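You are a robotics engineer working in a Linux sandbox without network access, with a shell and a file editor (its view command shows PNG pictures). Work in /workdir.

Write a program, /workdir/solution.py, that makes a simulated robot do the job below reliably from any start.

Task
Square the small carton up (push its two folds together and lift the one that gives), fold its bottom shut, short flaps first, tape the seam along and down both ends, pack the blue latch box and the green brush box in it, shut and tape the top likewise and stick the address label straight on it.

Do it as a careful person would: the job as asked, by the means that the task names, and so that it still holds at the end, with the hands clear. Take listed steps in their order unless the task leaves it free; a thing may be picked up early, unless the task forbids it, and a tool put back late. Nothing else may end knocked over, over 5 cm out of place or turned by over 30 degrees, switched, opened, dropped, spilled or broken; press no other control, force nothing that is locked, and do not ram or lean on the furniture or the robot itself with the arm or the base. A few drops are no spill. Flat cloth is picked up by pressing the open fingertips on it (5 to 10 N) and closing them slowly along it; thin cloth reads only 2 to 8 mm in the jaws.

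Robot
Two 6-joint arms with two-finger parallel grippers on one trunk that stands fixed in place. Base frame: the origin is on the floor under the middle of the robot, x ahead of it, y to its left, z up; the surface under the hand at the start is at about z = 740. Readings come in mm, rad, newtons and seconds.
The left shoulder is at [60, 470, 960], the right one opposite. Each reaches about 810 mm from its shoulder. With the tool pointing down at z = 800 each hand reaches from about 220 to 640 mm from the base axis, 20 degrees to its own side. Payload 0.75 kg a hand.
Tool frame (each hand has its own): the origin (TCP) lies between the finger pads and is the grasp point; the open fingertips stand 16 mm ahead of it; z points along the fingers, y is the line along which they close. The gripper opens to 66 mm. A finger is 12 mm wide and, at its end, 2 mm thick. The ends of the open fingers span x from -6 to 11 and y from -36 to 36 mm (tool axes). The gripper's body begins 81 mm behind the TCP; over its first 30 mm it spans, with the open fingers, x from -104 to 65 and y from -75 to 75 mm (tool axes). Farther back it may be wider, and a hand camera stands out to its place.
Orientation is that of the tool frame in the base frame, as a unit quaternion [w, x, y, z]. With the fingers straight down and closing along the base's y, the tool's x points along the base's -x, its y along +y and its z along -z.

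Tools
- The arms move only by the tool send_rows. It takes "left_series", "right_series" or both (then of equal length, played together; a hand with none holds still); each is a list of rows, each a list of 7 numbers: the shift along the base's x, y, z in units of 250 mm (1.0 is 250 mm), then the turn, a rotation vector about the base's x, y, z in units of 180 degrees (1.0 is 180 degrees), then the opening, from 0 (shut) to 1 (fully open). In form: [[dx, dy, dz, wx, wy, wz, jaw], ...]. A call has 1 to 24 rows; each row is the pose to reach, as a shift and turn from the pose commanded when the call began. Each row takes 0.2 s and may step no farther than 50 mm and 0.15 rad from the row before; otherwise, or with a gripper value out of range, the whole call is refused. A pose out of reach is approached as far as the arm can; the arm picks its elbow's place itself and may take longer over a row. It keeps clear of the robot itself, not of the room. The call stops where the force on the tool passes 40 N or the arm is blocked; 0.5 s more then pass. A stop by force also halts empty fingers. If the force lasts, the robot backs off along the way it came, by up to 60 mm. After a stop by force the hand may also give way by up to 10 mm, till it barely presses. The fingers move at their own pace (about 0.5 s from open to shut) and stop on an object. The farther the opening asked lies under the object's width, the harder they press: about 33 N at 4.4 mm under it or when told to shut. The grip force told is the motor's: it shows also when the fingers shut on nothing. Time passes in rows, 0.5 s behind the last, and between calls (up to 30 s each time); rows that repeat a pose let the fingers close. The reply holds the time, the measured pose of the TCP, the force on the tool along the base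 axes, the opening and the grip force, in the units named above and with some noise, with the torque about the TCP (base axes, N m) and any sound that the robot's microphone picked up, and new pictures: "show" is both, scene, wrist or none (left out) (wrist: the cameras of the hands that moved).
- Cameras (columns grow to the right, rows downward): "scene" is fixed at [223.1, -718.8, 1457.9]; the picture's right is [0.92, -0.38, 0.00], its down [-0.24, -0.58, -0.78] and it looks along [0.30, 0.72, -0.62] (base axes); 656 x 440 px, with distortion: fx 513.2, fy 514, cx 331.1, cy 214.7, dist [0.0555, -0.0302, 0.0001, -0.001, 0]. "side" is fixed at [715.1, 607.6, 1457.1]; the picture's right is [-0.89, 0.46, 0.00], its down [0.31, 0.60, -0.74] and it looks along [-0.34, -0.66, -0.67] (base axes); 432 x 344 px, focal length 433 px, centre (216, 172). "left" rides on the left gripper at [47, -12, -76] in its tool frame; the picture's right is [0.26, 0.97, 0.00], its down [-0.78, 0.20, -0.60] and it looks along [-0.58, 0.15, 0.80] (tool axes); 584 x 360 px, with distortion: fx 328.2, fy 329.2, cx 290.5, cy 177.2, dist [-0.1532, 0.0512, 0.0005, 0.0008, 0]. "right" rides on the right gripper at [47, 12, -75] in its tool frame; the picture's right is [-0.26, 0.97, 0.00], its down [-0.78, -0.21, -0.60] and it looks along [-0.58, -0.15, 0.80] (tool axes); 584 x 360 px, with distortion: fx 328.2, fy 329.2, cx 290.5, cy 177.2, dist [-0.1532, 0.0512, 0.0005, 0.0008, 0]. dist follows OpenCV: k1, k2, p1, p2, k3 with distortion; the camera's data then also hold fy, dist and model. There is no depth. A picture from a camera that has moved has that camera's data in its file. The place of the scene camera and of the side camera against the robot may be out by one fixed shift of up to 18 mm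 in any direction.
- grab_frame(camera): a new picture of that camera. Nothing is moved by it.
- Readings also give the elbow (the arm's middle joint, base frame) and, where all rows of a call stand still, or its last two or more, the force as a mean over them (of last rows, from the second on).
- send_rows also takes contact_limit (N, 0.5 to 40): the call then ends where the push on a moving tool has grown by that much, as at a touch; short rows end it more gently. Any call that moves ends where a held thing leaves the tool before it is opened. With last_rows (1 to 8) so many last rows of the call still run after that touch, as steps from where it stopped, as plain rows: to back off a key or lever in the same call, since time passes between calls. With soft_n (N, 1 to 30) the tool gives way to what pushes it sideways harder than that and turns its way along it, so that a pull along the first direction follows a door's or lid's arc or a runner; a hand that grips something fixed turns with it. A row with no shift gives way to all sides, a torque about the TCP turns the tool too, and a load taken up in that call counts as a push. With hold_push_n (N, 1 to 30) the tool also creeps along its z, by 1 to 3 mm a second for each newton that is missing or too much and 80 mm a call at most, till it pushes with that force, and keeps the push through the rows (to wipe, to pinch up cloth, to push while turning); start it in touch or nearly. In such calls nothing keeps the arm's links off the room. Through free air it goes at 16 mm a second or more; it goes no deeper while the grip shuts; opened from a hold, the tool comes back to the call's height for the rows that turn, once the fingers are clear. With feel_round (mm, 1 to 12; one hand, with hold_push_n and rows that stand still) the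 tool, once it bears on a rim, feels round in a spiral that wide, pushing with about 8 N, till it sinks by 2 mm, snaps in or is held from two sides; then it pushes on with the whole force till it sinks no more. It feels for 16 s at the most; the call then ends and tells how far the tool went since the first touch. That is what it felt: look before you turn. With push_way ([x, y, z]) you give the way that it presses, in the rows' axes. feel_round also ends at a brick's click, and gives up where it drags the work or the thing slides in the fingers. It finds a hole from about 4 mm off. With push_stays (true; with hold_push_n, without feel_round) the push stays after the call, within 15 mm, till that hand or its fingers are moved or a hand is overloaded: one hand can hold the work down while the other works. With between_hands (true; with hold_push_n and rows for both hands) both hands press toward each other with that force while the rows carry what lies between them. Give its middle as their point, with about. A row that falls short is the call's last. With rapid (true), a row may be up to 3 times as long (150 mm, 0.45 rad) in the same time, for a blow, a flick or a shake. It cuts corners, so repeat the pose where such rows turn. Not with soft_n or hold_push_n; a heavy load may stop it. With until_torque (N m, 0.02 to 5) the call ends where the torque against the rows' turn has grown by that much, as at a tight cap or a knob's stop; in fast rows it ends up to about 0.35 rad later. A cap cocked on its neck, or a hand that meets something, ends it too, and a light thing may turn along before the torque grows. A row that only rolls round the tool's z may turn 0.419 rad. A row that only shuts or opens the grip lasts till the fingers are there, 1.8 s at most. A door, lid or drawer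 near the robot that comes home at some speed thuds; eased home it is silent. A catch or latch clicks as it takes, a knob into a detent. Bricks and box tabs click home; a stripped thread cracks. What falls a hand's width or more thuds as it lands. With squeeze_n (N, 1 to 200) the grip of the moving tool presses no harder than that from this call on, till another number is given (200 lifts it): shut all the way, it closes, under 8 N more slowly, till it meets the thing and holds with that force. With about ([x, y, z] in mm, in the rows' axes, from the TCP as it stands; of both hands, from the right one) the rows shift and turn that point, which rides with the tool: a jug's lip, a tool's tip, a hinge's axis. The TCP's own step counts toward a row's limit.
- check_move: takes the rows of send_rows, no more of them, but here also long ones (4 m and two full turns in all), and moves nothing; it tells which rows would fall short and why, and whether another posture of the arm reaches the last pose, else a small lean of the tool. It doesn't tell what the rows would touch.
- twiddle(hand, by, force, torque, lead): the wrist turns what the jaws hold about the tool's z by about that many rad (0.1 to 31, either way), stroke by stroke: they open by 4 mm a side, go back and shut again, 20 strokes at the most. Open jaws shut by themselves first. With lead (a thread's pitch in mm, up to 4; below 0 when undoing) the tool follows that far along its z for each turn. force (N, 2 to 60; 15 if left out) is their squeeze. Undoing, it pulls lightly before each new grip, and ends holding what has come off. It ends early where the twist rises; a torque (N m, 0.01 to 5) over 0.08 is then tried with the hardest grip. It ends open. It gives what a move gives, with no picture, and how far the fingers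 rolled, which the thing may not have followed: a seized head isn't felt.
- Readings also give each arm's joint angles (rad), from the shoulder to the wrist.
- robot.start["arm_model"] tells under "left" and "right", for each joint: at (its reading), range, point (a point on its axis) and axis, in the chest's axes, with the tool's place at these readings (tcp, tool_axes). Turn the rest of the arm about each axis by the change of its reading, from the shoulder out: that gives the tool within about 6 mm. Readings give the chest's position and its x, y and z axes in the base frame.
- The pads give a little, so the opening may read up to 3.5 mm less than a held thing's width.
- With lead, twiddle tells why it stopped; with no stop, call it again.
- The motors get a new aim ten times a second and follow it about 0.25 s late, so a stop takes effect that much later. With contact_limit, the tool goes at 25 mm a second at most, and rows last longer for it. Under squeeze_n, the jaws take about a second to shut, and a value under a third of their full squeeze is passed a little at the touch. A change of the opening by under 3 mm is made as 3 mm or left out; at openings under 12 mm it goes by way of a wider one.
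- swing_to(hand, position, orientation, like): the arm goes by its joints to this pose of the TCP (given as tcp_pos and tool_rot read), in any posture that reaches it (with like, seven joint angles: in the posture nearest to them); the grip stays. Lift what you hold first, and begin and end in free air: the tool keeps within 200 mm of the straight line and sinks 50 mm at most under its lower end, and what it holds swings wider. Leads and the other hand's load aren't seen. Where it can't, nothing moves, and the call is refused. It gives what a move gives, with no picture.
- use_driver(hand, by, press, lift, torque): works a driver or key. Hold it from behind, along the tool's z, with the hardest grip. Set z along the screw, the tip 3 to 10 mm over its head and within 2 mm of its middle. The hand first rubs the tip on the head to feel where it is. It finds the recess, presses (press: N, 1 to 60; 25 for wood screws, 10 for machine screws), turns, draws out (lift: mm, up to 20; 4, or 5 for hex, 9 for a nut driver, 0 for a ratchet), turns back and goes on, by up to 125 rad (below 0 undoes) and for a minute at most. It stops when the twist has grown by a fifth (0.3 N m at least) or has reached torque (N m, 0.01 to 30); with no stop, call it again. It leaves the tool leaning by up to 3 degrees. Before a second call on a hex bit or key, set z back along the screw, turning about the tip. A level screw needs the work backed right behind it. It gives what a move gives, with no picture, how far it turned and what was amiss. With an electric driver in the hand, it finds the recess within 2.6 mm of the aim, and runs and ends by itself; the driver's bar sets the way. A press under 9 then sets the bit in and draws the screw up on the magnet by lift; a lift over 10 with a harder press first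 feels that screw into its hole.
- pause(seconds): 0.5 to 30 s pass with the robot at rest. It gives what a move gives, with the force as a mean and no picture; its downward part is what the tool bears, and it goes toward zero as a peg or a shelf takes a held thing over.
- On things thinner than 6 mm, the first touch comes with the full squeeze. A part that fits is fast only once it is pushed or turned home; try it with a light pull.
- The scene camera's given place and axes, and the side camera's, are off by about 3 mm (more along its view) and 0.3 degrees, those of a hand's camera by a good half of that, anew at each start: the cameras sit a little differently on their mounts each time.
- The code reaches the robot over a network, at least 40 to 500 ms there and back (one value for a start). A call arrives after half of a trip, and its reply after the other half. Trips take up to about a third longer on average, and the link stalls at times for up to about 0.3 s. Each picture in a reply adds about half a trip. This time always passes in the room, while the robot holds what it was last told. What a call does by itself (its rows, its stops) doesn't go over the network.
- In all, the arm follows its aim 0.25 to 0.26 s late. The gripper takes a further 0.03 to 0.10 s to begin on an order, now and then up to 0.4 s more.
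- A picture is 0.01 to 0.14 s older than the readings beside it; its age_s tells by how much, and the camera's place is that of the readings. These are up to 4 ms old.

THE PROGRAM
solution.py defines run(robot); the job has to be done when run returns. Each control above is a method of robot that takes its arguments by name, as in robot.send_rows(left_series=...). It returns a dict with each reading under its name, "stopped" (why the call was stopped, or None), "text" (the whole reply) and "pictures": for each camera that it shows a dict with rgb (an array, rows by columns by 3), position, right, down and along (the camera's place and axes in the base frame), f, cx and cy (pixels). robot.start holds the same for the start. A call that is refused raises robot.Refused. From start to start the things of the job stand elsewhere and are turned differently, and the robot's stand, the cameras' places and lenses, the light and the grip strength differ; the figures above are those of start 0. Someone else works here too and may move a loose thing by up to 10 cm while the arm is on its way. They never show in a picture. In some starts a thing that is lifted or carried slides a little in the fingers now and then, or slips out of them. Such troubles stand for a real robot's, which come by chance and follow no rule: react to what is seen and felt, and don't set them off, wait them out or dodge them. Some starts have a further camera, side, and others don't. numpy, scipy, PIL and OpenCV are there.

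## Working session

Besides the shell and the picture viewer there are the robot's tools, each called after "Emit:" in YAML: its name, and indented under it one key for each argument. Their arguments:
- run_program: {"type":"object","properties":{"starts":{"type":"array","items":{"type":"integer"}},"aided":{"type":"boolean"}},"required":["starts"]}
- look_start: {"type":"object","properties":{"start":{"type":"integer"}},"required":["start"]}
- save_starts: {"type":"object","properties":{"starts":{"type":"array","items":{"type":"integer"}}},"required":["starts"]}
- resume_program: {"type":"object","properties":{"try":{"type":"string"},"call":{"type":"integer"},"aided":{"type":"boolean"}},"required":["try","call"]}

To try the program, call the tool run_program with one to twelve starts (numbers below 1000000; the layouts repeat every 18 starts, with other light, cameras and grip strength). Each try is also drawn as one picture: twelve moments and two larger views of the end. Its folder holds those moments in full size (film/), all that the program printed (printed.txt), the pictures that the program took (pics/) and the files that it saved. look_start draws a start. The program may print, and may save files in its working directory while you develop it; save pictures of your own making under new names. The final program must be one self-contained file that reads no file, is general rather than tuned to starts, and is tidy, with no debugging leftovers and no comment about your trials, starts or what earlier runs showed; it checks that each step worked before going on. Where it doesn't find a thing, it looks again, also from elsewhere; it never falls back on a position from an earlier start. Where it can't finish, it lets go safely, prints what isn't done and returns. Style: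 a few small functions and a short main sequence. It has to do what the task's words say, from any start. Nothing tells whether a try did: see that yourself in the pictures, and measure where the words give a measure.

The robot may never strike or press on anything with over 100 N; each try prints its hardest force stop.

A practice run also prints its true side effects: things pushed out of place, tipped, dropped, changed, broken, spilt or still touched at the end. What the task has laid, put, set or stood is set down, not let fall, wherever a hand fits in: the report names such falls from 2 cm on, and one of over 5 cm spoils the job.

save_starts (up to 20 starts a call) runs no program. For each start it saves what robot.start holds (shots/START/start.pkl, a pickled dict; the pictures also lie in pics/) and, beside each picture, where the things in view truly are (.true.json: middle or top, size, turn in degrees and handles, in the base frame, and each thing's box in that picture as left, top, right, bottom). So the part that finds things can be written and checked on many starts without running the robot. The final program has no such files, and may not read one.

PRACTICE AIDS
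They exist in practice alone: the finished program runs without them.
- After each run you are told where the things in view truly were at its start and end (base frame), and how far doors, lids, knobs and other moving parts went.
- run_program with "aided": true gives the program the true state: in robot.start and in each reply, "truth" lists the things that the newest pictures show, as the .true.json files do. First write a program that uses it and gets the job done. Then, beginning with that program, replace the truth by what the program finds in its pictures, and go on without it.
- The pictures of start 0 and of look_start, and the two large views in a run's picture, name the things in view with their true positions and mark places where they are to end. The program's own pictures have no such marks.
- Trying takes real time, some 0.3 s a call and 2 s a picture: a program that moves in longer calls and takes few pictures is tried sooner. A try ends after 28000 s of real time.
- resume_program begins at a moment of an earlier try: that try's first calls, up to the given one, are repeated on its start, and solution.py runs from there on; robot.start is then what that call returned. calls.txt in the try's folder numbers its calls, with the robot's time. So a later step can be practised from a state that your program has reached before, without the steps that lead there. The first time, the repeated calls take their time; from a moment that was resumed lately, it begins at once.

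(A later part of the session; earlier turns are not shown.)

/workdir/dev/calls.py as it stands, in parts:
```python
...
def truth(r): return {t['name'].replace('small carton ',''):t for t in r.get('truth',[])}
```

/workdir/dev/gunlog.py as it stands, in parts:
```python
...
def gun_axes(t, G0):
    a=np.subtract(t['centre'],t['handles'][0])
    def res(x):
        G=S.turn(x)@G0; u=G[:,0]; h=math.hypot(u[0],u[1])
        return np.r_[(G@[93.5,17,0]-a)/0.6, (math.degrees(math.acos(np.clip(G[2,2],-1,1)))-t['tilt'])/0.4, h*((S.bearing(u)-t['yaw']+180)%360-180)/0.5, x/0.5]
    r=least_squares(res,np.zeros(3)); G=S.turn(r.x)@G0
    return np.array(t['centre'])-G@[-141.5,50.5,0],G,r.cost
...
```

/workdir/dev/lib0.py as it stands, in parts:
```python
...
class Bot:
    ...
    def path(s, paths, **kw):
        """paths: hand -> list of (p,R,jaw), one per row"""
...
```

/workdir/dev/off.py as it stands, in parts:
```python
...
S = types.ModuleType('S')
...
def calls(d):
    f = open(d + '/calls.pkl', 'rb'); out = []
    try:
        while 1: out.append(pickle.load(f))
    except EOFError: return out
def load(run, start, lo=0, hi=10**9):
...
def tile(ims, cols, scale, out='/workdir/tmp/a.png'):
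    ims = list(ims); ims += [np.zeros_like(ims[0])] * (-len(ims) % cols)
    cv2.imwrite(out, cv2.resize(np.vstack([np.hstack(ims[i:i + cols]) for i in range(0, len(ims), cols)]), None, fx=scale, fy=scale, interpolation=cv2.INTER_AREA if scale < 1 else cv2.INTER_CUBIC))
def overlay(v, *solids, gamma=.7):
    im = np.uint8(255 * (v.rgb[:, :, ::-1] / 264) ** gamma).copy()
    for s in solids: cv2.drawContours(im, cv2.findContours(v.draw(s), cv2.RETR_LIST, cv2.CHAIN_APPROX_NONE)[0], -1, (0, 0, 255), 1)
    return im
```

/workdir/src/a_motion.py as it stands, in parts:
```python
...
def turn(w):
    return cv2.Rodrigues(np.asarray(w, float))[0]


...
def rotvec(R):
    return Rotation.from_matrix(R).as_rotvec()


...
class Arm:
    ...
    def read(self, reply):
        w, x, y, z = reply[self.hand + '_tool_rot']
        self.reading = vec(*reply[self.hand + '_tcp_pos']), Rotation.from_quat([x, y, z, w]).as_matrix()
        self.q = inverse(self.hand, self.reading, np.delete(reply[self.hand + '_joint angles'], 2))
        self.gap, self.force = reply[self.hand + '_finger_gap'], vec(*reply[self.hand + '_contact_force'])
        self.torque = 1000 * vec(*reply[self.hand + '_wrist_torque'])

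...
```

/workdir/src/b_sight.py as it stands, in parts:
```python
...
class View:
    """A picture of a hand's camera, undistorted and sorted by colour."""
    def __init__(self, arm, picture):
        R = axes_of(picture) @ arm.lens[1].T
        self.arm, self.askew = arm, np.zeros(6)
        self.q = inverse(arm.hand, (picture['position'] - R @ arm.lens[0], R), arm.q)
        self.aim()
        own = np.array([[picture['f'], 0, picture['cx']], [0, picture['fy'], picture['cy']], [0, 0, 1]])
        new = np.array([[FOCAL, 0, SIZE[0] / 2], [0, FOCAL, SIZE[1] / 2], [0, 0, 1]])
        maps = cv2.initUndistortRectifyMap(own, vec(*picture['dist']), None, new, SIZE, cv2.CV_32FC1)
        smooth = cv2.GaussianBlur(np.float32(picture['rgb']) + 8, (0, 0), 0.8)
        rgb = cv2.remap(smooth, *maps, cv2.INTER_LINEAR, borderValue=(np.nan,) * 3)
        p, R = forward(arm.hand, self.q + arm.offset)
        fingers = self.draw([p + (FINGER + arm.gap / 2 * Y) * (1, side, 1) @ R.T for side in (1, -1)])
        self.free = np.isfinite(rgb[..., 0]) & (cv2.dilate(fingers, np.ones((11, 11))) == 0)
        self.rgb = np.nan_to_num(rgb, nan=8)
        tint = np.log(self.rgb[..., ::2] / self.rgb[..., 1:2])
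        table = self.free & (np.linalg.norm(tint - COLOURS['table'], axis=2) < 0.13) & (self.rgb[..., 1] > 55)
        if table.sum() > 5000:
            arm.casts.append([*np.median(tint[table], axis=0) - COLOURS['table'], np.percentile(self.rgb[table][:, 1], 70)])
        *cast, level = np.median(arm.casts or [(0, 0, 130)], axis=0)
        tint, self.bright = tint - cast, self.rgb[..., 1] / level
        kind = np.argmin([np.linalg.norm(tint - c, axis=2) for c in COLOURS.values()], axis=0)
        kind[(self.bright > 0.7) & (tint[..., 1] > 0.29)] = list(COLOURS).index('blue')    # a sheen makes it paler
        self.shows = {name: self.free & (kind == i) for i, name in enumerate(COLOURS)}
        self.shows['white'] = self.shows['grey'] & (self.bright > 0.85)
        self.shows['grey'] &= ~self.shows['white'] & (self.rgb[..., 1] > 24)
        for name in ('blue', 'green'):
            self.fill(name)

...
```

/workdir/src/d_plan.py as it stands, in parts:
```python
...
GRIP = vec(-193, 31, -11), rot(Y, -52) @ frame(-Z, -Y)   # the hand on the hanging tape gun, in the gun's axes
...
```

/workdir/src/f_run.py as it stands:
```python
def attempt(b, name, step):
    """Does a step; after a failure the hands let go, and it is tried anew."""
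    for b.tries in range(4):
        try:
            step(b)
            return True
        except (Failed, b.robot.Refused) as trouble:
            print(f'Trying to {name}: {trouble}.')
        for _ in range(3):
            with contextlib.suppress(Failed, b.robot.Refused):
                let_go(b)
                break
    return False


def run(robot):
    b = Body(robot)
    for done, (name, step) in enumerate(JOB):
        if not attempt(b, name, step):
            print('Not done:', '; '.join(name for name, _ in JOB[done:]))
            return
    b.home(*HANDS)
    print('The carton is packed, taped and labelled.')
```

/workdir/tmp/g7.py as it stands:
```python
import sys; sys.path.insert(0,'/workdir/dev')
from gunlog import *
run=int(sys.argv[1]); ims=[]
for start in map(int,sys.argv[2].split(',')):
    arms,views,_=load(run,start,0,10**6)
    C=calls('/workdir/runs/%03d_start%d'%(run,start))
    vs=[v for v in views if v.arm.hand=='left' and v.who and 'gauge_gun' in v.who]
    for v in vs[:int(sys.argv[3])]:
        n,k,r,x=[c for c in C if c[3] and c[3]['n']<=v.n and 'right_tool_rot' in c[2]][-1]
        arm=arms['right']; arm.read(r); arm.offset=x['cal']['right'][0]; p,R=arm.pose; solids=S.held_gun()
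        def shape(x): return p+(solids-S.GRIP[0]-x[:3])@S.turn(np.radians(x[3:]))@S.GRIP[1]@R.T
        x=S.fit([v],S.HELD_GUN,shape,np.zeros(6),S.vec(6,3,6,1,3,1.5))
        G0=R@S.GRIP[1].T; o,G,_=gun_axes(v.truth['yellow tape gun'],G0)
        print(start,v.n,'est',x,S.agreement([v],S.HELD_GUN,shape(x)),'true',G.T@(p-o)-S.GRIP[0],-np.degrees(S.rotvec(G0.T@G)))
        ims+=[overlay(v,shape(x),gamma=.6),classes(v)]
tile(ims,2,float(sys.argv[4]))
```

View /workdir/tmp/a.png

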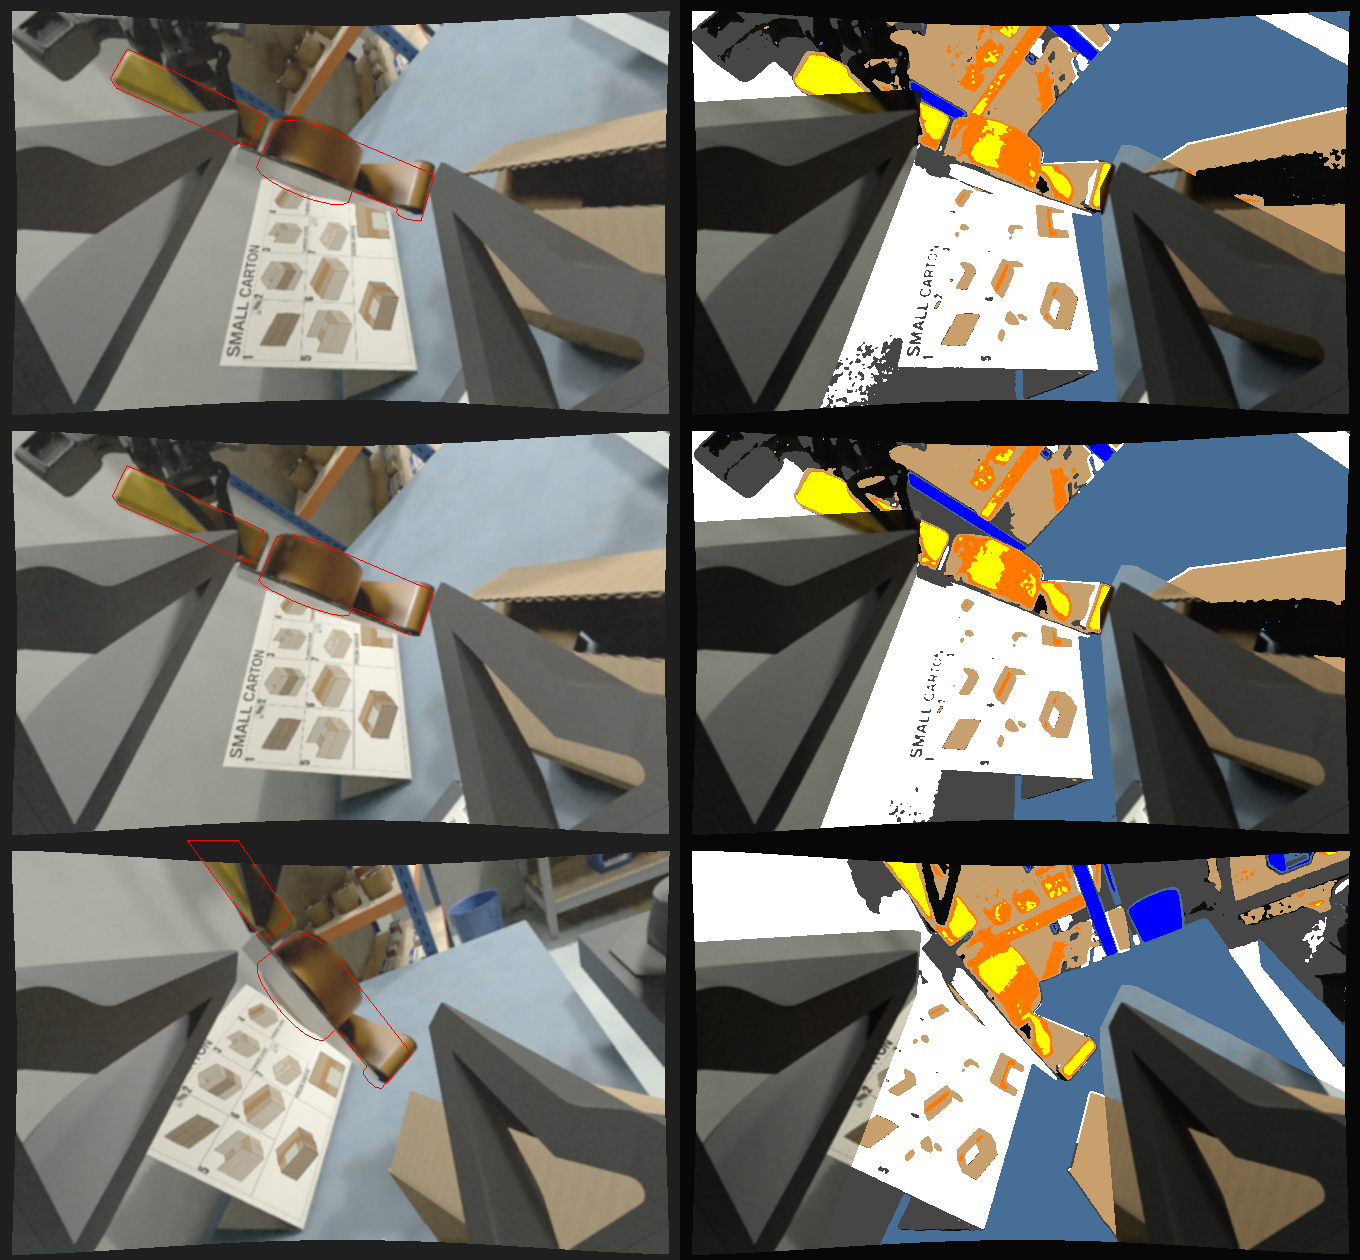

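```bash
cd /workdir; python3 tmp/g7.py 55 55,57,60,61,63,64,68 9 0.5 | sed 's/np.float32//; s/np.int64//'
```

```text
55 318 est [-1.8 -0.5 -8.8 -4.1 -0.9 -0.5] ((0.80424345), (644)) true [-3.9  1.7 -0.3] [-1.   0.1 -0.1]
55 320 est [-2.6 -0.1 -2.  -2.2  0.4  0. ] ((0.8478209), (1834)) true [-3.8  1.7 -0.2] [-1.   0.1 -0.1]
55 592 est [  1.1  -0.2 -11.3  -3.9  -0.9  -0.8] ((0.73781717), (567)) true [-1.8  1.3 -0.6] [-1.1  0.6 -0.2]
55 594 est [-1.1 -1.6 -4.2 -2.3  0.6 -0.4] ((0.78889936), (1218)) true [-2.   1.4 -1. ] [0.5 0.7 0.2]
55 596 est [-0.3 -0.5 -0.4 -0.2  1.4 -0.1] ((0.6190956), (175)) true [-1.5  1.6 -1.6] [ 0.1  0.7 -0.6]
55 633 est [  0.3  -0.6 -10.6  -3.7  -0.9  -0.5] ((0.7425362), (602)) true [-1.7  1.8 -1.3] [ 1.   0.5 -0.2]
55 635 est [-1.  -1.2 -4.1 -2.3  0.5 -0.7] ((0.7967178), (1323)) true [-2.   1.9 -1.1] [ 1.   0.7 -0.2]
55 637 est [-0.9 -1.  -0.2 -0.2  1.3 -0.2] ((0.6254884), (168)) true [-1.6  1.2 -1.1] [-1.4  0.4 -0.6]
55 673 est [ -1.5  -0.5 -14.1  -3.8   0.5  -0.9] ((0.7260926), (511)) true [-3.4  1.2 -2.5] [-1.3  2.  -0.7]
57 226 est [-2.  -0.6 -2.8 -0.6  2.8 -0.8] ((0.6865703), (420)) true [-0.2 -0.7 -2.8] [-1.6  2.  -0.1]
57 228 est [-1.4 -0.7 -4.5 -3.9  2.4  0. ] ((0.7748738), (1414)) true [ 0.3 -0.6 -2.9] [-1.5  2.2 -0.1]
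57 230 est [-0.4 -0.9 -0.6 -0.2  1.6 -0.3] ((0.53883535), (238)) true [-0.1 -0.8 -2.6] [-1.6  2.1 -0.1]
57 266 est [-2.9 -0.6 -2.7 -1.4  2.7 -0.6] ((0.6966457), (392)) true [-1.1  0.2 -2.6] [1.  1.9 0.1]
57 268 est [-1.9 -0.9 -3.5 -3.6  2.   0.5] ((0.76959497), (1442)) true [-0.9 -0.4 -3. ] [1.  1.9 0.1]
57 270 est [-2.2 -0.9 -0.9 -0.1  2.7 -0.6] ((0.5842185), (238)) true [-1.2 -0.6 -2.7] [-0.   1.8 -0. ]
57 308 est [-3.5 -1.3 -0.5 -2.1  1.4 -0.6] ((0.7087166), (420)) true [-1.9 -0.  -1. ] [ 1.2  0.4 -0.3]
57 310 est [-3.4 -0.3 -1.4 -3.   0.5  0. ] ((0.7660746), (1400)) true [-1.9 -0.  -0.8] [ 1.2  0.5 -0.3]
57 312 est [-3.2 -1.   1.1 -0.2  1.2 -0.2] ((0.57449156), (266)) true [-1.9  0.  -0.6] [ 1.2  0.5 -0.3]
60 276 est [-13.   -2.1  -2.   -3.1  -1.8  -0.6] ((0.7549381), (623)) true [-12.6   0.2   3.9] [-0.5 -1.1 -0.1]
60 278 est [-13.   -1.5   4.9  -0.7  -0.5  -0.6] ((0.7642382), (1645)) true [-12.8   0.3   4.3] [-0.5 -1.1 -0.1]
60 280 est [-12.1  -2.1   6.6  -0.2   0.1  -0.1] ((0.6090621), (343)) true [-13.1   0.3   4.5] [-0.5 -1.1 -0.1]
60 322 est [-3.9 -1.5 -9.3 -3.2  1.1 -0.7] ((0.7295112), (511)) true [-4.   0.2  1.1] [-0.9  2.9 -0. ]
60 324 est [-4.  -3.   2.1 -2.6  4.  -0.4] ((0.7982819), (1736)) true [-3.4  0.2  1.1] [-0.9  2.9 -0. ]
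60 326 est [ 0.3  0.1  4.2 -0.3  2.9  0.5] ((0.53285015), (217)) true [-3.3  0.6  0.4] [ 2.3  2.8 -0.3]
60 362 est [-1.9 -2.7 -4.4 -3.4  1.6 -0.9] ((0.7407293), (707)) true [-1.8  0.4  1.4] [ 0.5  2.2 -0.3]
60 364 est [-1.7 -2.4  2.  -0.9  2.7 -0.6] ((0.78788865), (1449)) true [-1.3  0.1  1.6] [-0.5  2.1 -0.4]
60 366 est [-0.7 -2.4  4.3 -0.1  3.4 -0.7] ((0.5904209), (294)) true [-1.3  0.2  1.7] [-0.5  2.1 -0.3]
61 248 est [-3.   0.6 -1.  -0.3  0.5  0.6] ((0.46161804), (294)) true [-2.3  4.9 -1. ] [-0.9  2.4  0. ]
61 251 est [-3.6  1.1 -1.4 -0.3  0.7 -0.1] ((0.52772075), (343)) true [-1.7  5.1 -1.8] [0.2 2.2 0.1]
61 253 est [-2.7  0.7 -1.5 -0.4 -0.1  0.4] ((0.36998472), (378)) true [-1.9  5.5 -2.2] [ 0.7  2.  -0.3]
61 288 est [-4.1  1.1 -0.5  0.  -0.2 -0.2] ((0.43408594), (301)) true [-2.6  5.3 -1. ] [-0.4  1.7 -0.1]
61 290 est [-4.1  1.3 -1.  -0.3  0.3  0.4] ((0.5271853), (329)) true [-3.   5.2 -0.8] [ 0.5  1.7 -0.5]
61 292 est [-4.1  0.4 -0.9 -1.6 -0.1  0.2] ((0.38706845), (406)) true [-2.3  5.4 -0.6] [ 0.5  1.7 -0.5]
61 327 est [-4.7  0.8  0.6  0.  -0.7 -0.2] ((0.4391588), (308)) true [-3.5  5.7 -0. ] [2.1 1.1 0.2]
61 329 est [-5.1  1.5 -0.1 -0.5 -0.3  0.2] ((0.52430874), (364)) true [-3.9  5.4  0. ] [2.1 1.1 0.2]
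61 331 est [-4.5  0.4 -0.1 -1.1 -0.7  0.3] ((0.38512492), (399)) true [-3.2  5.5 -0.1] [2.1 1.1 0.2]
63 247 est [-2.8 -0.9 -7.  -4.3  0.2 -0.4] ((0.8026753), (735)) true [-1.9  2.4 -2.3] [-1.4  1.3 -0.2]
63 469 est [ -0.3  -0.2 -11.2  -3.1  -0.1  -0.1] ((0.71153057), (504)) true [-2.1  3.1 -4.2] [0.3 2.2 0. ]
63 471 est [-3.4 -1.8 -2.8 -1.1  2.  -0.7] ((0.77054906), (1281)) true [-2.4  3.2 -4.2] [0.3 2.2 0. ]
63 473 est [-1.6 -0.4  0.2 -0.2  2.8 -0.1] ((0.6410435), (203)) true [-2.3  3.2 -4.2] [0.3 2.2 0. ]
63 510 est [-2.6 -2.  -6.1 -3.4  0.2 -0.6] ((0.7375909), (756)) true [-2.   2.4 -2.7] [-0.6  1.2  0. ]
63 512 est [-2.3 -1.3 -0.3 -0.9  1.1 -0.5] ((0.7831694), (1596)) true [-1.9  2.3 -2.6] [-0.5  1.2 -0. ]
63 514 est [ -1.1   0.5 -17.6  -2.8  -2.7  -0.9] ((0.6923436), (224)) true [-2.   2.4 -2.8] [-0.5  1.2 -0. ]
63 552 est [-2.8 -2.  -5.8 -3.9  0.3 -0.8] ((0.7490171), (910)) true [-2.3  2.7 -3. ] [ 1.1  1.2 -0.4]
63 554 est [-2.5 -1.2  0.3 -1.1  1.4 -0.5] ((0.7732501), (1554)) true [-2.4  2.6 -3.1] [ 1.1  1.2 -0.4]
64 329 est [-2.9  0.2 -1.2 -0.7  0.6 -0.3] ((0.66688323), (294)) true [-2.9  2.2 10.3] [-1.3  0.5 -0.6]
64 331 est [-2.8 -0.2 -2.2 -3.3  0.6 -0.6] ((0.7854031), (1610)) true [-2.4  2.3 10.1] [ 0.5  0.7 -0.1]
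64 333 est [-2.6  0.9  0.3 -0.1 -0.9  0. ] ((0.49161875), (287)) true [-3.   2.6  9.8] [ 0.4  0.7 -0.1]
64 372 est [-0.3  0.  -1.9 -4.2  1.2 -0.3] ((0.7191892), (707)) true [-0.4  2.5 11.6] [ 2.2 -0.6 -0.5]
64 374 est [ 0.   1.2  0.2 -2.6 -0.7 -0. ] ((0.79522675), (2072)) true [ 0.1  2.8 11.7] [ 1.3 -0.7 -0.4]
64 376 est [-0.3  1.2  2.3 -0.3 -1.7  0. ] ((0.540013), (315)) true [-0.3  2.6 11.8] [-0.4 -0.7 -0.8]
64 415 est [-1.7  0.7  0.5 -4.8 -2.2  0.3] ((0.76714367), (1029)) true [-2.2  2.5 14.9] [-1.8 -2.3 -0.6]
64 417 est [-1.9  1.6  3.4 -2.1 -2.4 -0.6] ((0.7885784), (1925)) true [-2.1  2.1 14.5] [-0.6 -2.2 -0.2]
64 419 est [-2.2  0.8  4.5 -0.4 -2.   0. ] ((0.5594277), (336)) true [-2.4  2.2 15.2] [-1.6 -2.4 -0.1]
68 261 est [-6.9 -2.4 -5.8 -5.4  1.5 -1.1] ((0.7003512), (784)) true [-4.   3.5  1.1] [-1.2  0.6 -0.4]
68 263 est [-8.1 -0.3 -1.7 -3.9  1.3 -1.8] ((0.74691004), (1561)) true [-4.2  3.6  1.3] [-1.2  0.7 -0.4]
68 265 est [-6.4 -2.4 -0.1  0.   0.2 -1. ] ((0.50345474), (287)) true [-4.7  3.5  1.4] [-1.1  0.8 -0.4]
68 303 est [-6.  -0.5 -3.4 -1.   2.5 -0.7] ((0.62472177), (350)) true [-3.1  4.2 -0.1] [0.9 1.7 0.1]
68 305 est [-7.4  0.4 -4.  -3.8  2.4 -1.5] ((0.7419459), (1386)) true [-3.5  3.6 -0.3] [-0.9  1.8 -0.4]
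68 307 est [-5.9 -2.9 -1.8  0.   1.1 -0.9] ((0.4801902), (266)) true [-3.   3.4 -0.3] [-0.9  1.7 -0.3]
68 352 est [-6.4 -0.6 -2.8 -0.5  2.1 -0.8] ((0.61874396), (266)) true [-3.5  3.   0.7] [-1.1  1.5 -0. ]
68 354 est [-7.6  0.6 -3.2 -3.9  1.9 -1.1] ((0.7422469), (1239)) true [-3.8  3.3 -0. ] [0.5 1.3 0.1]
68 356 est [-5.2 -1.8 -1.2 -0.   0.7 -0.4] ((0.49462196), (280)) true [-3.3  3.3  0. ] [0.5 1.4 0.1]
```

```bash
cd /workdir; cat src/a_motion.py src/d_plan.py src/f_run.py | sed -n 1,420p
```

```text
"""Squares a flat carton up, shuts and tapes its bottom, packs it, shuts and tapes its top and labels it."""
import collections
import contextlib
import itertools
import math

import cv2
import numpy as np
from scipy.ndimage import map_coordinates
from scipy.optimize import least_squares
from scipy.spatial.transform import Rotation

# Lengths are in mm, forces in N; headings, leans and bends are in degrees, joint angles in rad.
X, Y, Z = np.eye(3)
TABLE = 740.
HANDS = ('left', 'right')
SIDE, OTHER = {'left': 1, 'right': -1}, {'left': 'right', 'right': 'left'}
SHOULDER = {'left': np.array([60., 470., 960.]), 'right': np.array([60., -470., 960.])}
UPPER, CRANK, FORE, HAND, TIP, SPAN = 300., 60., 300., 199.7, 16., 66.
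LOW = np.array([-3.05, -1.81, 0.04, -3.05, -1.83, -3.05])
HIGH = np.array([3.05, 1.22, 3.10, 3.05, 2.19, 3.05])
LAG = np.radians([0.16, 0.47, 0.36, 0.13, 0.17, 0.2])         # friction: how far an unloaded joint trails its command
GIVE = np.radians([0.3, 0.26, 0.17, 0.7, 0.5, 3.3]) / 1000    # softness of the joints, per N mm


class Failed(Exception):
    """A step did not work."""


class Lost(Failed):
    """A thing has slipped out of a hand."""


def check(holds, trouble):
    if not holds:
        raise Failed(trouble)


# ---------------------------------------------------------------- geometry

def vec(*v):
    return np.array(v, float)


def unit(v):
    return np.asarray(v, float) / np.linalg.norm(v)


def flat(heading):
    return vec(math.cos(math.radians(heading)), math.sin(math.radians(heading)), 0)


def bearing(v):
    return math.degrees(math.atan2(v[1], v[0]))


def nearest(heading, wanted, period=180):
    """The equivalent of a heading that lies nearest to the wanted one."""
    return (heading - wanted + period / 2) % period - period / 2 + wanted


def turn(w):
    return cv2.Rodrigues(np.asarray(w, float))[0]


def rot(axis, degrees):
    return turn(unit(axis) * math.radians(degrees))


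def rotvec(R):
    return Rotation.from_matrix(R).as_rotvec()


def ry(a):
    return np.array([[math.cos(a), 0, math.sin(a)], [0, 1, 0], [-math.sin(a), 0, math.cos(a)]])


def rz(a):
    return np.array([[math.cos(a), -math.sin(a), 0], [math.sin(a), math.cos(a), 0], [0, 0, 1]])


def frame(z, y):
    """Axes with z along z and y as near to y as can be."""
    z = unit(z)
    y = unit(y - z * np.dot(y, z))
    return np.column_stack([np.cross(y, z), y, z])


def tilt(heading, lean, roll=0):
    """The tool pointing down, its fingers leaned toward a heading, rolled about itself."""
    return rz(math.radians(heading)) @ ry(math.radians(180 - lean)) @ rz(math.radians(roll))


def tip(point, R, local=TIP * Z):
    """The tool pose that puts the fingertips, or another point of the tool, at a point."""
    return point - R @ local, R


def moved(pose, by):
    return pose[0] + by, pose[1]


def swung(pose, point, R):
    return point + R @ (pose[0] - point), R @ pose[1]


def leaning(toward, lean, y):
    """The tool pointing down with its body leaned toward a direction, closing along y."""
    c, s, _ = flat(lean)
    return frame(-c * Z - s * toward, y)


def blend(a, b, t):
    return a[0] + t * (b[0] - a[0]), turn(t * rotvec(b[1] @ a[1].T)) @ a[1]


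def steps(a, b, mm, rad):
    longest = max(np.linalg.norm(b[0] - a[0]) / mm, np.linalg.norm(rotvec(b[1] @ a[1].T)) / rad)
    return max(1, math.ceil(longest - 1e-6))


def grid(*ranges):
    return np.array(list(itertools.product(*ranges)), float)


class Thing:
    """An upright block: its middle, the heading of its length, and half its length, width and height."""

    def __init__(self, centre, heading, half=(0, 0, 0), kind=None, angles=()):
        self.centre, self.heading, self.half, self.kind, self.angles = vec(*centre), heading, vec(*half), kind, vec(*angles)
        self.along, self.across = flat(heading), flat(heading - 90)
        self.axes = np.array([self.along, self.across, Z])
        self.place = vec(*centre[:2], heading)

    def to(self, place):
        """The same thing at another x, y and heading."""
        return Thing((*place[:2], self.centre[2]), place[2], self.half, self.kind, self.angles)

    def at(self, along, across=0., up=0.):
        return self.centre + vec(along, across, up) @ self.axes

    def local(self, points):
        return (points - self.centre) @ self.axes.T

    def block(self, centre, half):
        return Thing(self.at(*centre), self.heading, half)

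    def points(self, n=2):
        return self.centre + grid(*(np.linspace(-h, h, k) for h, k in zip(self.half, (n, n, 2)))) @ self.axes

    def distance(self, points):
        out = np.abs(self.local(points)) - self.half
        return (np.linalg.norm(np.maximum(out, 0), axis=-1) + np.minimum(out.max(axis=-1), 0)).min()


PLINTH = Thing((-130, 0, 730), 0, (300, 700, 100))
BODY = np.vstack([grid((-25, 25), range(-75, 76, 25), (-81, -111)), grid((-104, -78, -52), (-25, 25), (-81, -125)),
                  grid((40, 65), (-32, 0, 32), (-66, -105)), grid((-32, 32), (-32, 32), (-150, -190, -230))])


def hull(pose, gap):
    """Points on the outside of a hand."""
    fingers = [(x, side * (gap / 2 + 2 + 26 * t), TIP - 97 * t)
               for t in (0, .2, .4, .7) for x in (-6 - 19 * t, 11 + 19 * t) for side in (1, -1)]
    return pose[0] + np.vstack([fingers, BODY]) @ pose[1].T


# ---------------------------------------------------------------- the arms

def forward(hand, q):
    s = -SIDE[hand]
    waist = rz(s * q[0])
    fore = waist @ ry(q[1] + q[2])
    R = fore @ rz(s * q[3]) @ ry(q[4]) @ rz(s * q[5])
    return SHOULDER[hand] + waist @ ry(q[1]) @ vec(CRANK, 0, UPPER) + FORE * fore[:, 2] + HAND * R[:, 2], R


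def inverse(hand, pose, near=None):
    """Joint angles for a pose, nearest to near or else in the usual posture; beyond reach the arm is stretched."""
    (p, R), s = pose, -SIDE[hand]
    w = p - HAND * R[:, 2] - SHOULDER[hand]
    upper, crank = math.hypot(UPPER, CRANK), math.atan2(CRANK, UPPER)
    d = np.clip(np.linalg.norm(w), 100, upper + FORE - 1)
    bend = math.acos((d * d - upper ** 2 - FORE ** 2) / (2 * upper * FORE))
    lift = math.atan2(math.hypot(w[0], w[1]), w[2]) - math.atan2(FORE * math.sin(bend), upper + FORE * math.cos(bend))
    q = [s * math.atan2(w[1], w[0]), lift - crank, bend + crank]
    M = (rz(s * q[0]) @ ry(q[1] + q[2])).T @ R
    options = [vec(*q, s * math.atan2(k * M[1, 2], k * M[0, 2]), k * math.acos(np.clip(M[2, 2], -1, 1)),
                   s * math.atan2(k * M[2, 1], -k * M[2, 0])) for k in (1, -1)]
    if near is None:
        return options[0]
    return min((o + 2 * math.pi * np.round((near - o) / (2 * math.pi)) for o in options), key=lambda o: np.abs(o - near).sum())


def ease(hand, pose):
    """How far, in about mm, a pose lies from the end of the arm's reach, its joints' limits and a straight wrist."""
    q = inverse(hand, pose)
    reach = np.linalg.norm(pose[0] - HAND * pose[1][:, 2] - SHOULDER[hand])
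    return min(603 - reach, reach - 185, 150 * (q - LOW).min(), 150 * (HIGH - q).min(), 150 * (q[4] - 0.25))


def droop(hand, q):
    """How far the arm's weight turns its joints from where they are told to be."""
    p, R = forward(hand, q)
    return np.radians([0, 0.0027 * math.hypot(*(p - 100 * R[:, 2] - SHOULDER[hand])[:2]), 0.22, 0, 0, 0])


def give(hand, q, force, local):
    """How far the joints must be told past their angles for a point of the tool to exert a force."""
    if not force.any():
        return np.zeros(6)
    places = [p + R @ local for p, R in (forward(hand, q + d) for d in np.vstack([np.zeros(6), 1e-5 * np.eye(6)]))]
    return GIVE * ((np.array(places[1:]) - places[0]) @ force) / 1e-5


def paced(stops, pace):
    """Joint angles from the first stop through the others, in steps no longer than the pace."""
    return np.vstack([np.linspace(a, b, max(2, math.ceil(np.abs(b - a).max() / pace) + 1))[1:] for a, b in zip(stops, stops[1:])])


def axes_of(picture):
    return np.column_stack([picture[k] for k in ('right', 'down', 'along')])


class Arm:
    """One arm: what it reads (q), how far that is off (offset), where it is to be (aim) and what it was told."""

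    def __init__(self, hand, start):
        self.hand, self.offset, self.jaw, self.casts = hand, np.zeros(6), 1., []
        self.drop()
        self.read(start)
        self.settle()
        (p, R), picture = self.reading, start['pictures'][hand]
        self.told = self.told[0], frame(-Z, R[:, 1])
        self.lens, self.askew = (R.T @ (picture['position'] - p), R.T @ axes_of(picture)), np.zeros(6)

    def read(self, reply):
        w, x, y, z = reply[self.hand + '_tool_rot']
        self.reading = vec(*reply[self.hand + '_tcp_pos']), Rotation.from_quat([x, y, z, w]).as_matrix()
        self.q = inverse(self.hand, self.reading, np.delete(reply[self.hand + '_joint angles'], 2))
        self.gap, self.force = reply[self.hand + '_finger_gap'], vec(*reply[self.hand + '_contact_force'])
        self.torque = 1000 * vec(*reply[self.hand + '_wrist_torque'])

    def drop(self):
        """The hand is empty: it pushes with its fingertips and has no load to bear or to keep clear of things."""
        self.holds, self.origin, self.load = None, None, np.zeros((0, 3))
        self.point, self.weight, self.mass = TIP * Z, 0., np.zeros(3)

    def settle(self):
        """After a stop, the robot counts from where the arm is."""
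        self.told = forward(self.hand, self.q - droop(self.hand, self.q))
        self.aim, self.sag, self.push = self.q + self.offset, np.zeros(6), np.zeros(3)

    @property
    def pose(self):
        return forward(self.hand, self.q + self.offset)

    @property
    def goal(self):
        return forward(self.hand, self.aim)

    @property
    def miss(self):
        return self.pose[0] - self.goal[0]

    def where(self, local=TIP * Z):
        p, R = self.pose
        return p + R @ local

    def commands(self, joints, push):
        """Poses to command for a run of true joint angles, leading each joint by its friction and its load."""
        poses, play, last = [], np.zeros(6), self.aim
        for q, force in zip(joints, np.linspace(self.push, push, len(joints) + 1)[1:]):
            play, last = np.clip(play + (q - last) / math.radians(0.15), -1, 1), q
            rest = q - self.offset + self.sag - droop(self.hand, q)
            rest += give(self.hand, q, force, self.point) + give(self.hand, q, self.weight * Z, self.mass)
            poses.append(forward(self.hand, rest + (LAG + 0.55 * droop(self.hand, q)) * play))
        self.push = push
        return poses + 2 * poses[-1:] + [forward(self.hand, rest)]


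class Body:
    """Both arms, moved by true poses among the things on the table."""

    def __init__(self, robot):
        self.robot, self.heard = robot, ''
        self.arm = {h: Arm(h, robot.start) for h in HANDS}
        self.left, self.right = self.arm['left'], self.arm['right']
        self.things, self.found, self.fallen = {'plinth': PLINTH}, {}, {}

    def take(self, reply):
        self.heard += reply['text'].partition('heard')[2].partition('\n')[0]
        for arm in self.arm.values():
            arm.read(reply)
        return reply['stopped']

    def wait(self, seconds):
        self.take(self.robot.pause(seconds=seconds))

    def grip(self, hand, jaw, **squeeze):
        self.arm[hand].jaw = jaw
        if self.take(self.robot.send_rows(**{hand + '_series': [[0] * 6 + [jaw]] * 4}, **squeeze)):
            self.arm[hand].settle()
        return self.arm[hand].gap

    def take_up(self, hand, name):
        """A thing passes from among the obstacles into a hand."""
        arm = self.arm[hand]
        arm.holds, arm.origin = name, arm.goal
        arm.load = (self.things.pop(name).points(3) - arm.origin[0]) @ arm.origin[1]

    def lose(self, arm):
        """Notes where a thing that has slipped out belongs, and where to look for it."""
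        name, thing = arm.holds, self.found[arm.holds]
        self.fallen.setdefault(name, thing)
        self.found[name] = thing.to((*arm.where(arm.point)[:2], thing.heading))
        arm.drop()
        raise Lost(f'the {name} has slipped out of the {arm.hand} hand')

    def release(self, hand, jaw):
        self.arm[hand].drop()
        self.grip(hand, jaw)

    def send(self, joints, jaws, push):
        """Runs the arms through lists of joint angles, one a row. False if the robot stopped them."""
        arms = [self.arm[h] for h in joints]
        poses = {a: [a.told] + a.commands(joints[a.hand], push[a.hand]) for a in arms}
        rows = {a: [] for a in arms}
        for i in range(1, len(poses[arms[0]])):
            n = max(steps(p[i - 1], p[i], 48, 0.145) for p in poses.values())
            for a in arms:
                rows[a] += [blend(poses[a][i - 1], poses[a][i], k / n) for k in range(1, n + 1)]
        count = len(rows[arms[0]])
        opening = {a: np.interp(range(count), [-1, count - 4], [a.jaw, jaws[a.hand]]) for a in arms}
        for chunk in np.array_split(np.arange(count), math.ceil(count / 24)):
            series = {a.hand + '_series': [[*(rows[a][i][0] - a.told[0]) / 250, *rotvec(rows[a][i][1] @ a.told[1].T) / math.pi,
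                                            opening[a][i]] for i in chunk] for a in arms}
            stopped = self.take(self.robot.send_rows(**{k: np.array(v).tolist() for k, v in series.items()}))
            for a in arms:
                a.told, a.jaw = rows[a][chunk[-1]], float(opening[a][chunk[-1]])
                if stopped:
                    a.settle()
            for a in arms:
                if a.holds and f'({a.hand} hand): the held thing left' in (stopped or ''):
                    self.lose(a)
            if stopped:
                return False
        for a in arms:
            a.aim = joints[a.hand][-1]
        return True

    def play(self, joints, jaws=None, push=None):
        """As send, but no joint goes too fast, and after a stop the arms go on more slowly."""
        jaws = {h: self.arm[h].jaw for h in joints} | (jaws or {})
        push = {h: self.arm[h].push for h in joints} | (push or {})
        path = np.hstack([np.array(q) for q in joints.values()])
        for pace in (0.12, 0.04, 0.02):
            here = np.hstack([self.arm[h].aim for h in joints])
            path = paced([here, *path], pace)
            if self.send(dict(zip(joints, np.hsplit(path, len(joints)))), jaws, push):
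                return
            here = np.hstack([self.arm[h].aim for h in joints])
            path = path[np.abs(path - here).sum(axis=1).argmin():]
        raise Failed('an arm is blocked')

    def move(self, ways, speed=30, jaws=None, push=None):
        """Takes each hand straight from pose to pose of its list, both in step; speed is in mm a row."""
        ways = {h: [self.arm[h].goal] + (w if isinstance(w, list) else [w]) for h, w in ways.items()}
        joints = {h: [self.arm[h].aim] for h in ways}
        for i in range(1, min(map(len, ways.values()))):
            n = max(steps(w[i - 1], w[i], speed, min(0.12, speed / 120)) for w in ways.values())
            for h, w in ways.items():
                for k in range(1, n + 1):
                    joints[h].append(np.clip(inverse(h, blend(w[i - 1], w[i], k / n), joints[h][-1]), LOW, HIGH))
        self.play({h: q[1:] for h, q in joints.items()}, jaws, push)

    def shift(self, by, speed=20, jaws=None, push=None):
        self.move({h: moved(self.arm[h].goal, d) for h, d in by.items()}, speed, jaws, push)

    def clearance(self, points, ignore=()):
        return min(thing.distance(points) for name, thing in self.things.items() if name not in ignore)

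    def room(self, hand, pose, gap=SPAN, ignore=()):
        """The least margin, in mm, of a hand at a pose: to its arm's limits, to the table and to the things."""
        points = hull(pose, gap)
        return min(ease(hand, pose), points[16:, 2].min() - TABLE + 10, self.clearance(points, ignore))

    def route(self, hand, pose):
        """Joint angles from where the arm is to a pose, going over the things as low as is safe."""
        def points(q):
            p, R = forward(hand, q)
            return np.vstack([hull((p, R), SPAN), p + self.arm[hand].load @ R.T])

        def lifted(q, level):
            return inverse(hand, moved(forward(hand, q), max(0, level - points(q)[:, 2].min()) * Z), q)

        def margin(path):
            return min(min(self.clearance(p), p[:, 2].min() - TABLE) for p in map(points, path))

        ends, paths = [self.arm[hand].aim, np.clip(inverse(hand, pose), LOW, HIGH)], []
        for level in (0, 850, 900, 950, 1000, 1040, 1080):
            stops = [ends[0], lifted(ends[0], level), lifted(ends[1], level), ends[1]]
            paths.append(paced(stops[:1] + stops, 0.06 if len(self.arm[hand].load) else 0.11))
            if margin(paths[-1]) > min(25, margin(ends) - 2):
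                return paths[-1]
        return max(paths, key=margin)

    def travel(self, goals, jaws=None):
        """Takes hands through free air to poses, by their joints."""
        for hand in goals:
            self.arm[hand].sag *= 0.5
        for _ in range(3):
            paths = {h: self.route(h, pose) for h, pose in goals.items()}
            times = np.linspace(0, 1, max(map(len, paths.values())))[1:]
            joints = {h: np.column_stack([np.interp(times, np.linspace(0, 1, len(p)), q) for q in p.T]) for h, p in paths.items()}
            self.play(joints, jaws, {h: np.zeros(3) for h in goals})
            astray = [self.arm[h] for h in goals if np.abs(self.arm[h].q + self.arm[h].offset - self.arm[h].aim).max() > 0.12]
            if not astray:
                return
            for arm in astray:
```

```bash
cd /workdir; cat > tmp/g8.py <<'E'
import sys; sys.path.insert(0,'/workdir/dev')
from gunlog import *
import os
def data():
    if os.path.exists('/workdir/tmp/gauge.pkl'): return pickle.load(open('/workdir/tmp/gauge.pkl','rb'))
out=[]
for start in (55,56,57,60,61,63,64,68):
    arms,views,_=load(55,start,0,10**6)
    C=calls('/workdir/runs/%03d_start%d'%(55,start))
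    for v in [v for v in views if v.arm.hand=='left' and v.who and 'gauge_gun' in v.who]:
        n,k,r,x=[c for c in C if c[3] and c[3]['n']<=v.n and 'right_tool_rot' in c[2]][-1]
        arm=arms['right']; arm.read(r); arm.offset=x['cal']['right'][0]; p,R=arm.pose
        G0=R@S.GRIP[1].T; o,G,_=gun_axes(v.truth['yellow tape gun'],G0)
        d={k:getattr(v,k) for k in ('place','axes','free','n')}; d.update(rgb=np.uint8(v.rgb-8),shows={k:np.packbits(m) for k,m in v.shows.items()},start=start,p=p,R=R,true=np.r_[G.T@(p-o)-S.GRIP[0],-np.degrees(S.rotvec(G0.T@G))])
        out.append(d)
pickle.dump(out,open('/workdir/tmp/gauge.pkl','wb'))
E
python3 tmp/g8.py; cat > tmp/g9.py <<'E'
import sys; sys.path.insert(0,'/workdir/dev')
from off import *
V=[]
for d in pickle.load(open('/workdir/tmp/gauge.pkl','rb')):
    v=S.View.__new__(S.View); v.__dict__.update(d); v.rgb=np.float32(d['rgb'])+8; v.shows={k:np.unpackbits(m).reshape(420,680)>0 for k,m in d['shows'].items()}; V.append(v)
def shape(v,x,solids): return v.p+(solids-S.GRIP[0]-x[:3])@S.turn(np.radians(x[3:]))@S.GRIP[1]@v.R.T
if __name__=='__main__':
    ims=[]
    for s,n in ((55,318),(55,320),(55,596),(60,322),(60,324),(60,326),(68,261),(68,263),(68,265)):
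        v=[v for v in V if (v.start,v.n)==(s,n)][0]
        ims.append(overlay(v,gamma=.7)[20:280,120:560])
        G=v.R@S.GRIP[1].T; print(s,n,G.T@(v.place-v.p)+S.GRIP[0])
    tile(ims,3,1.2)
E
python3 tmp/g9.py
```

```text
55 318 [-160.  -299.9  -69.2]
55 320 [-157.7 -305.1  -44.7]
55 596 [-156.9 -295.9  -97. ]
60 322 [-146.  -293.5  -73.2]
60 324 [-145.4 -300.6  -48.3]
60 326 [-149.9 -287.2  -98. ]
68 261 [-157.3 -296.5  -79.3]
68 263 [-159.5 -303.7  -56.1]
68 265 [-157.6 -288.1 -103.9]
```

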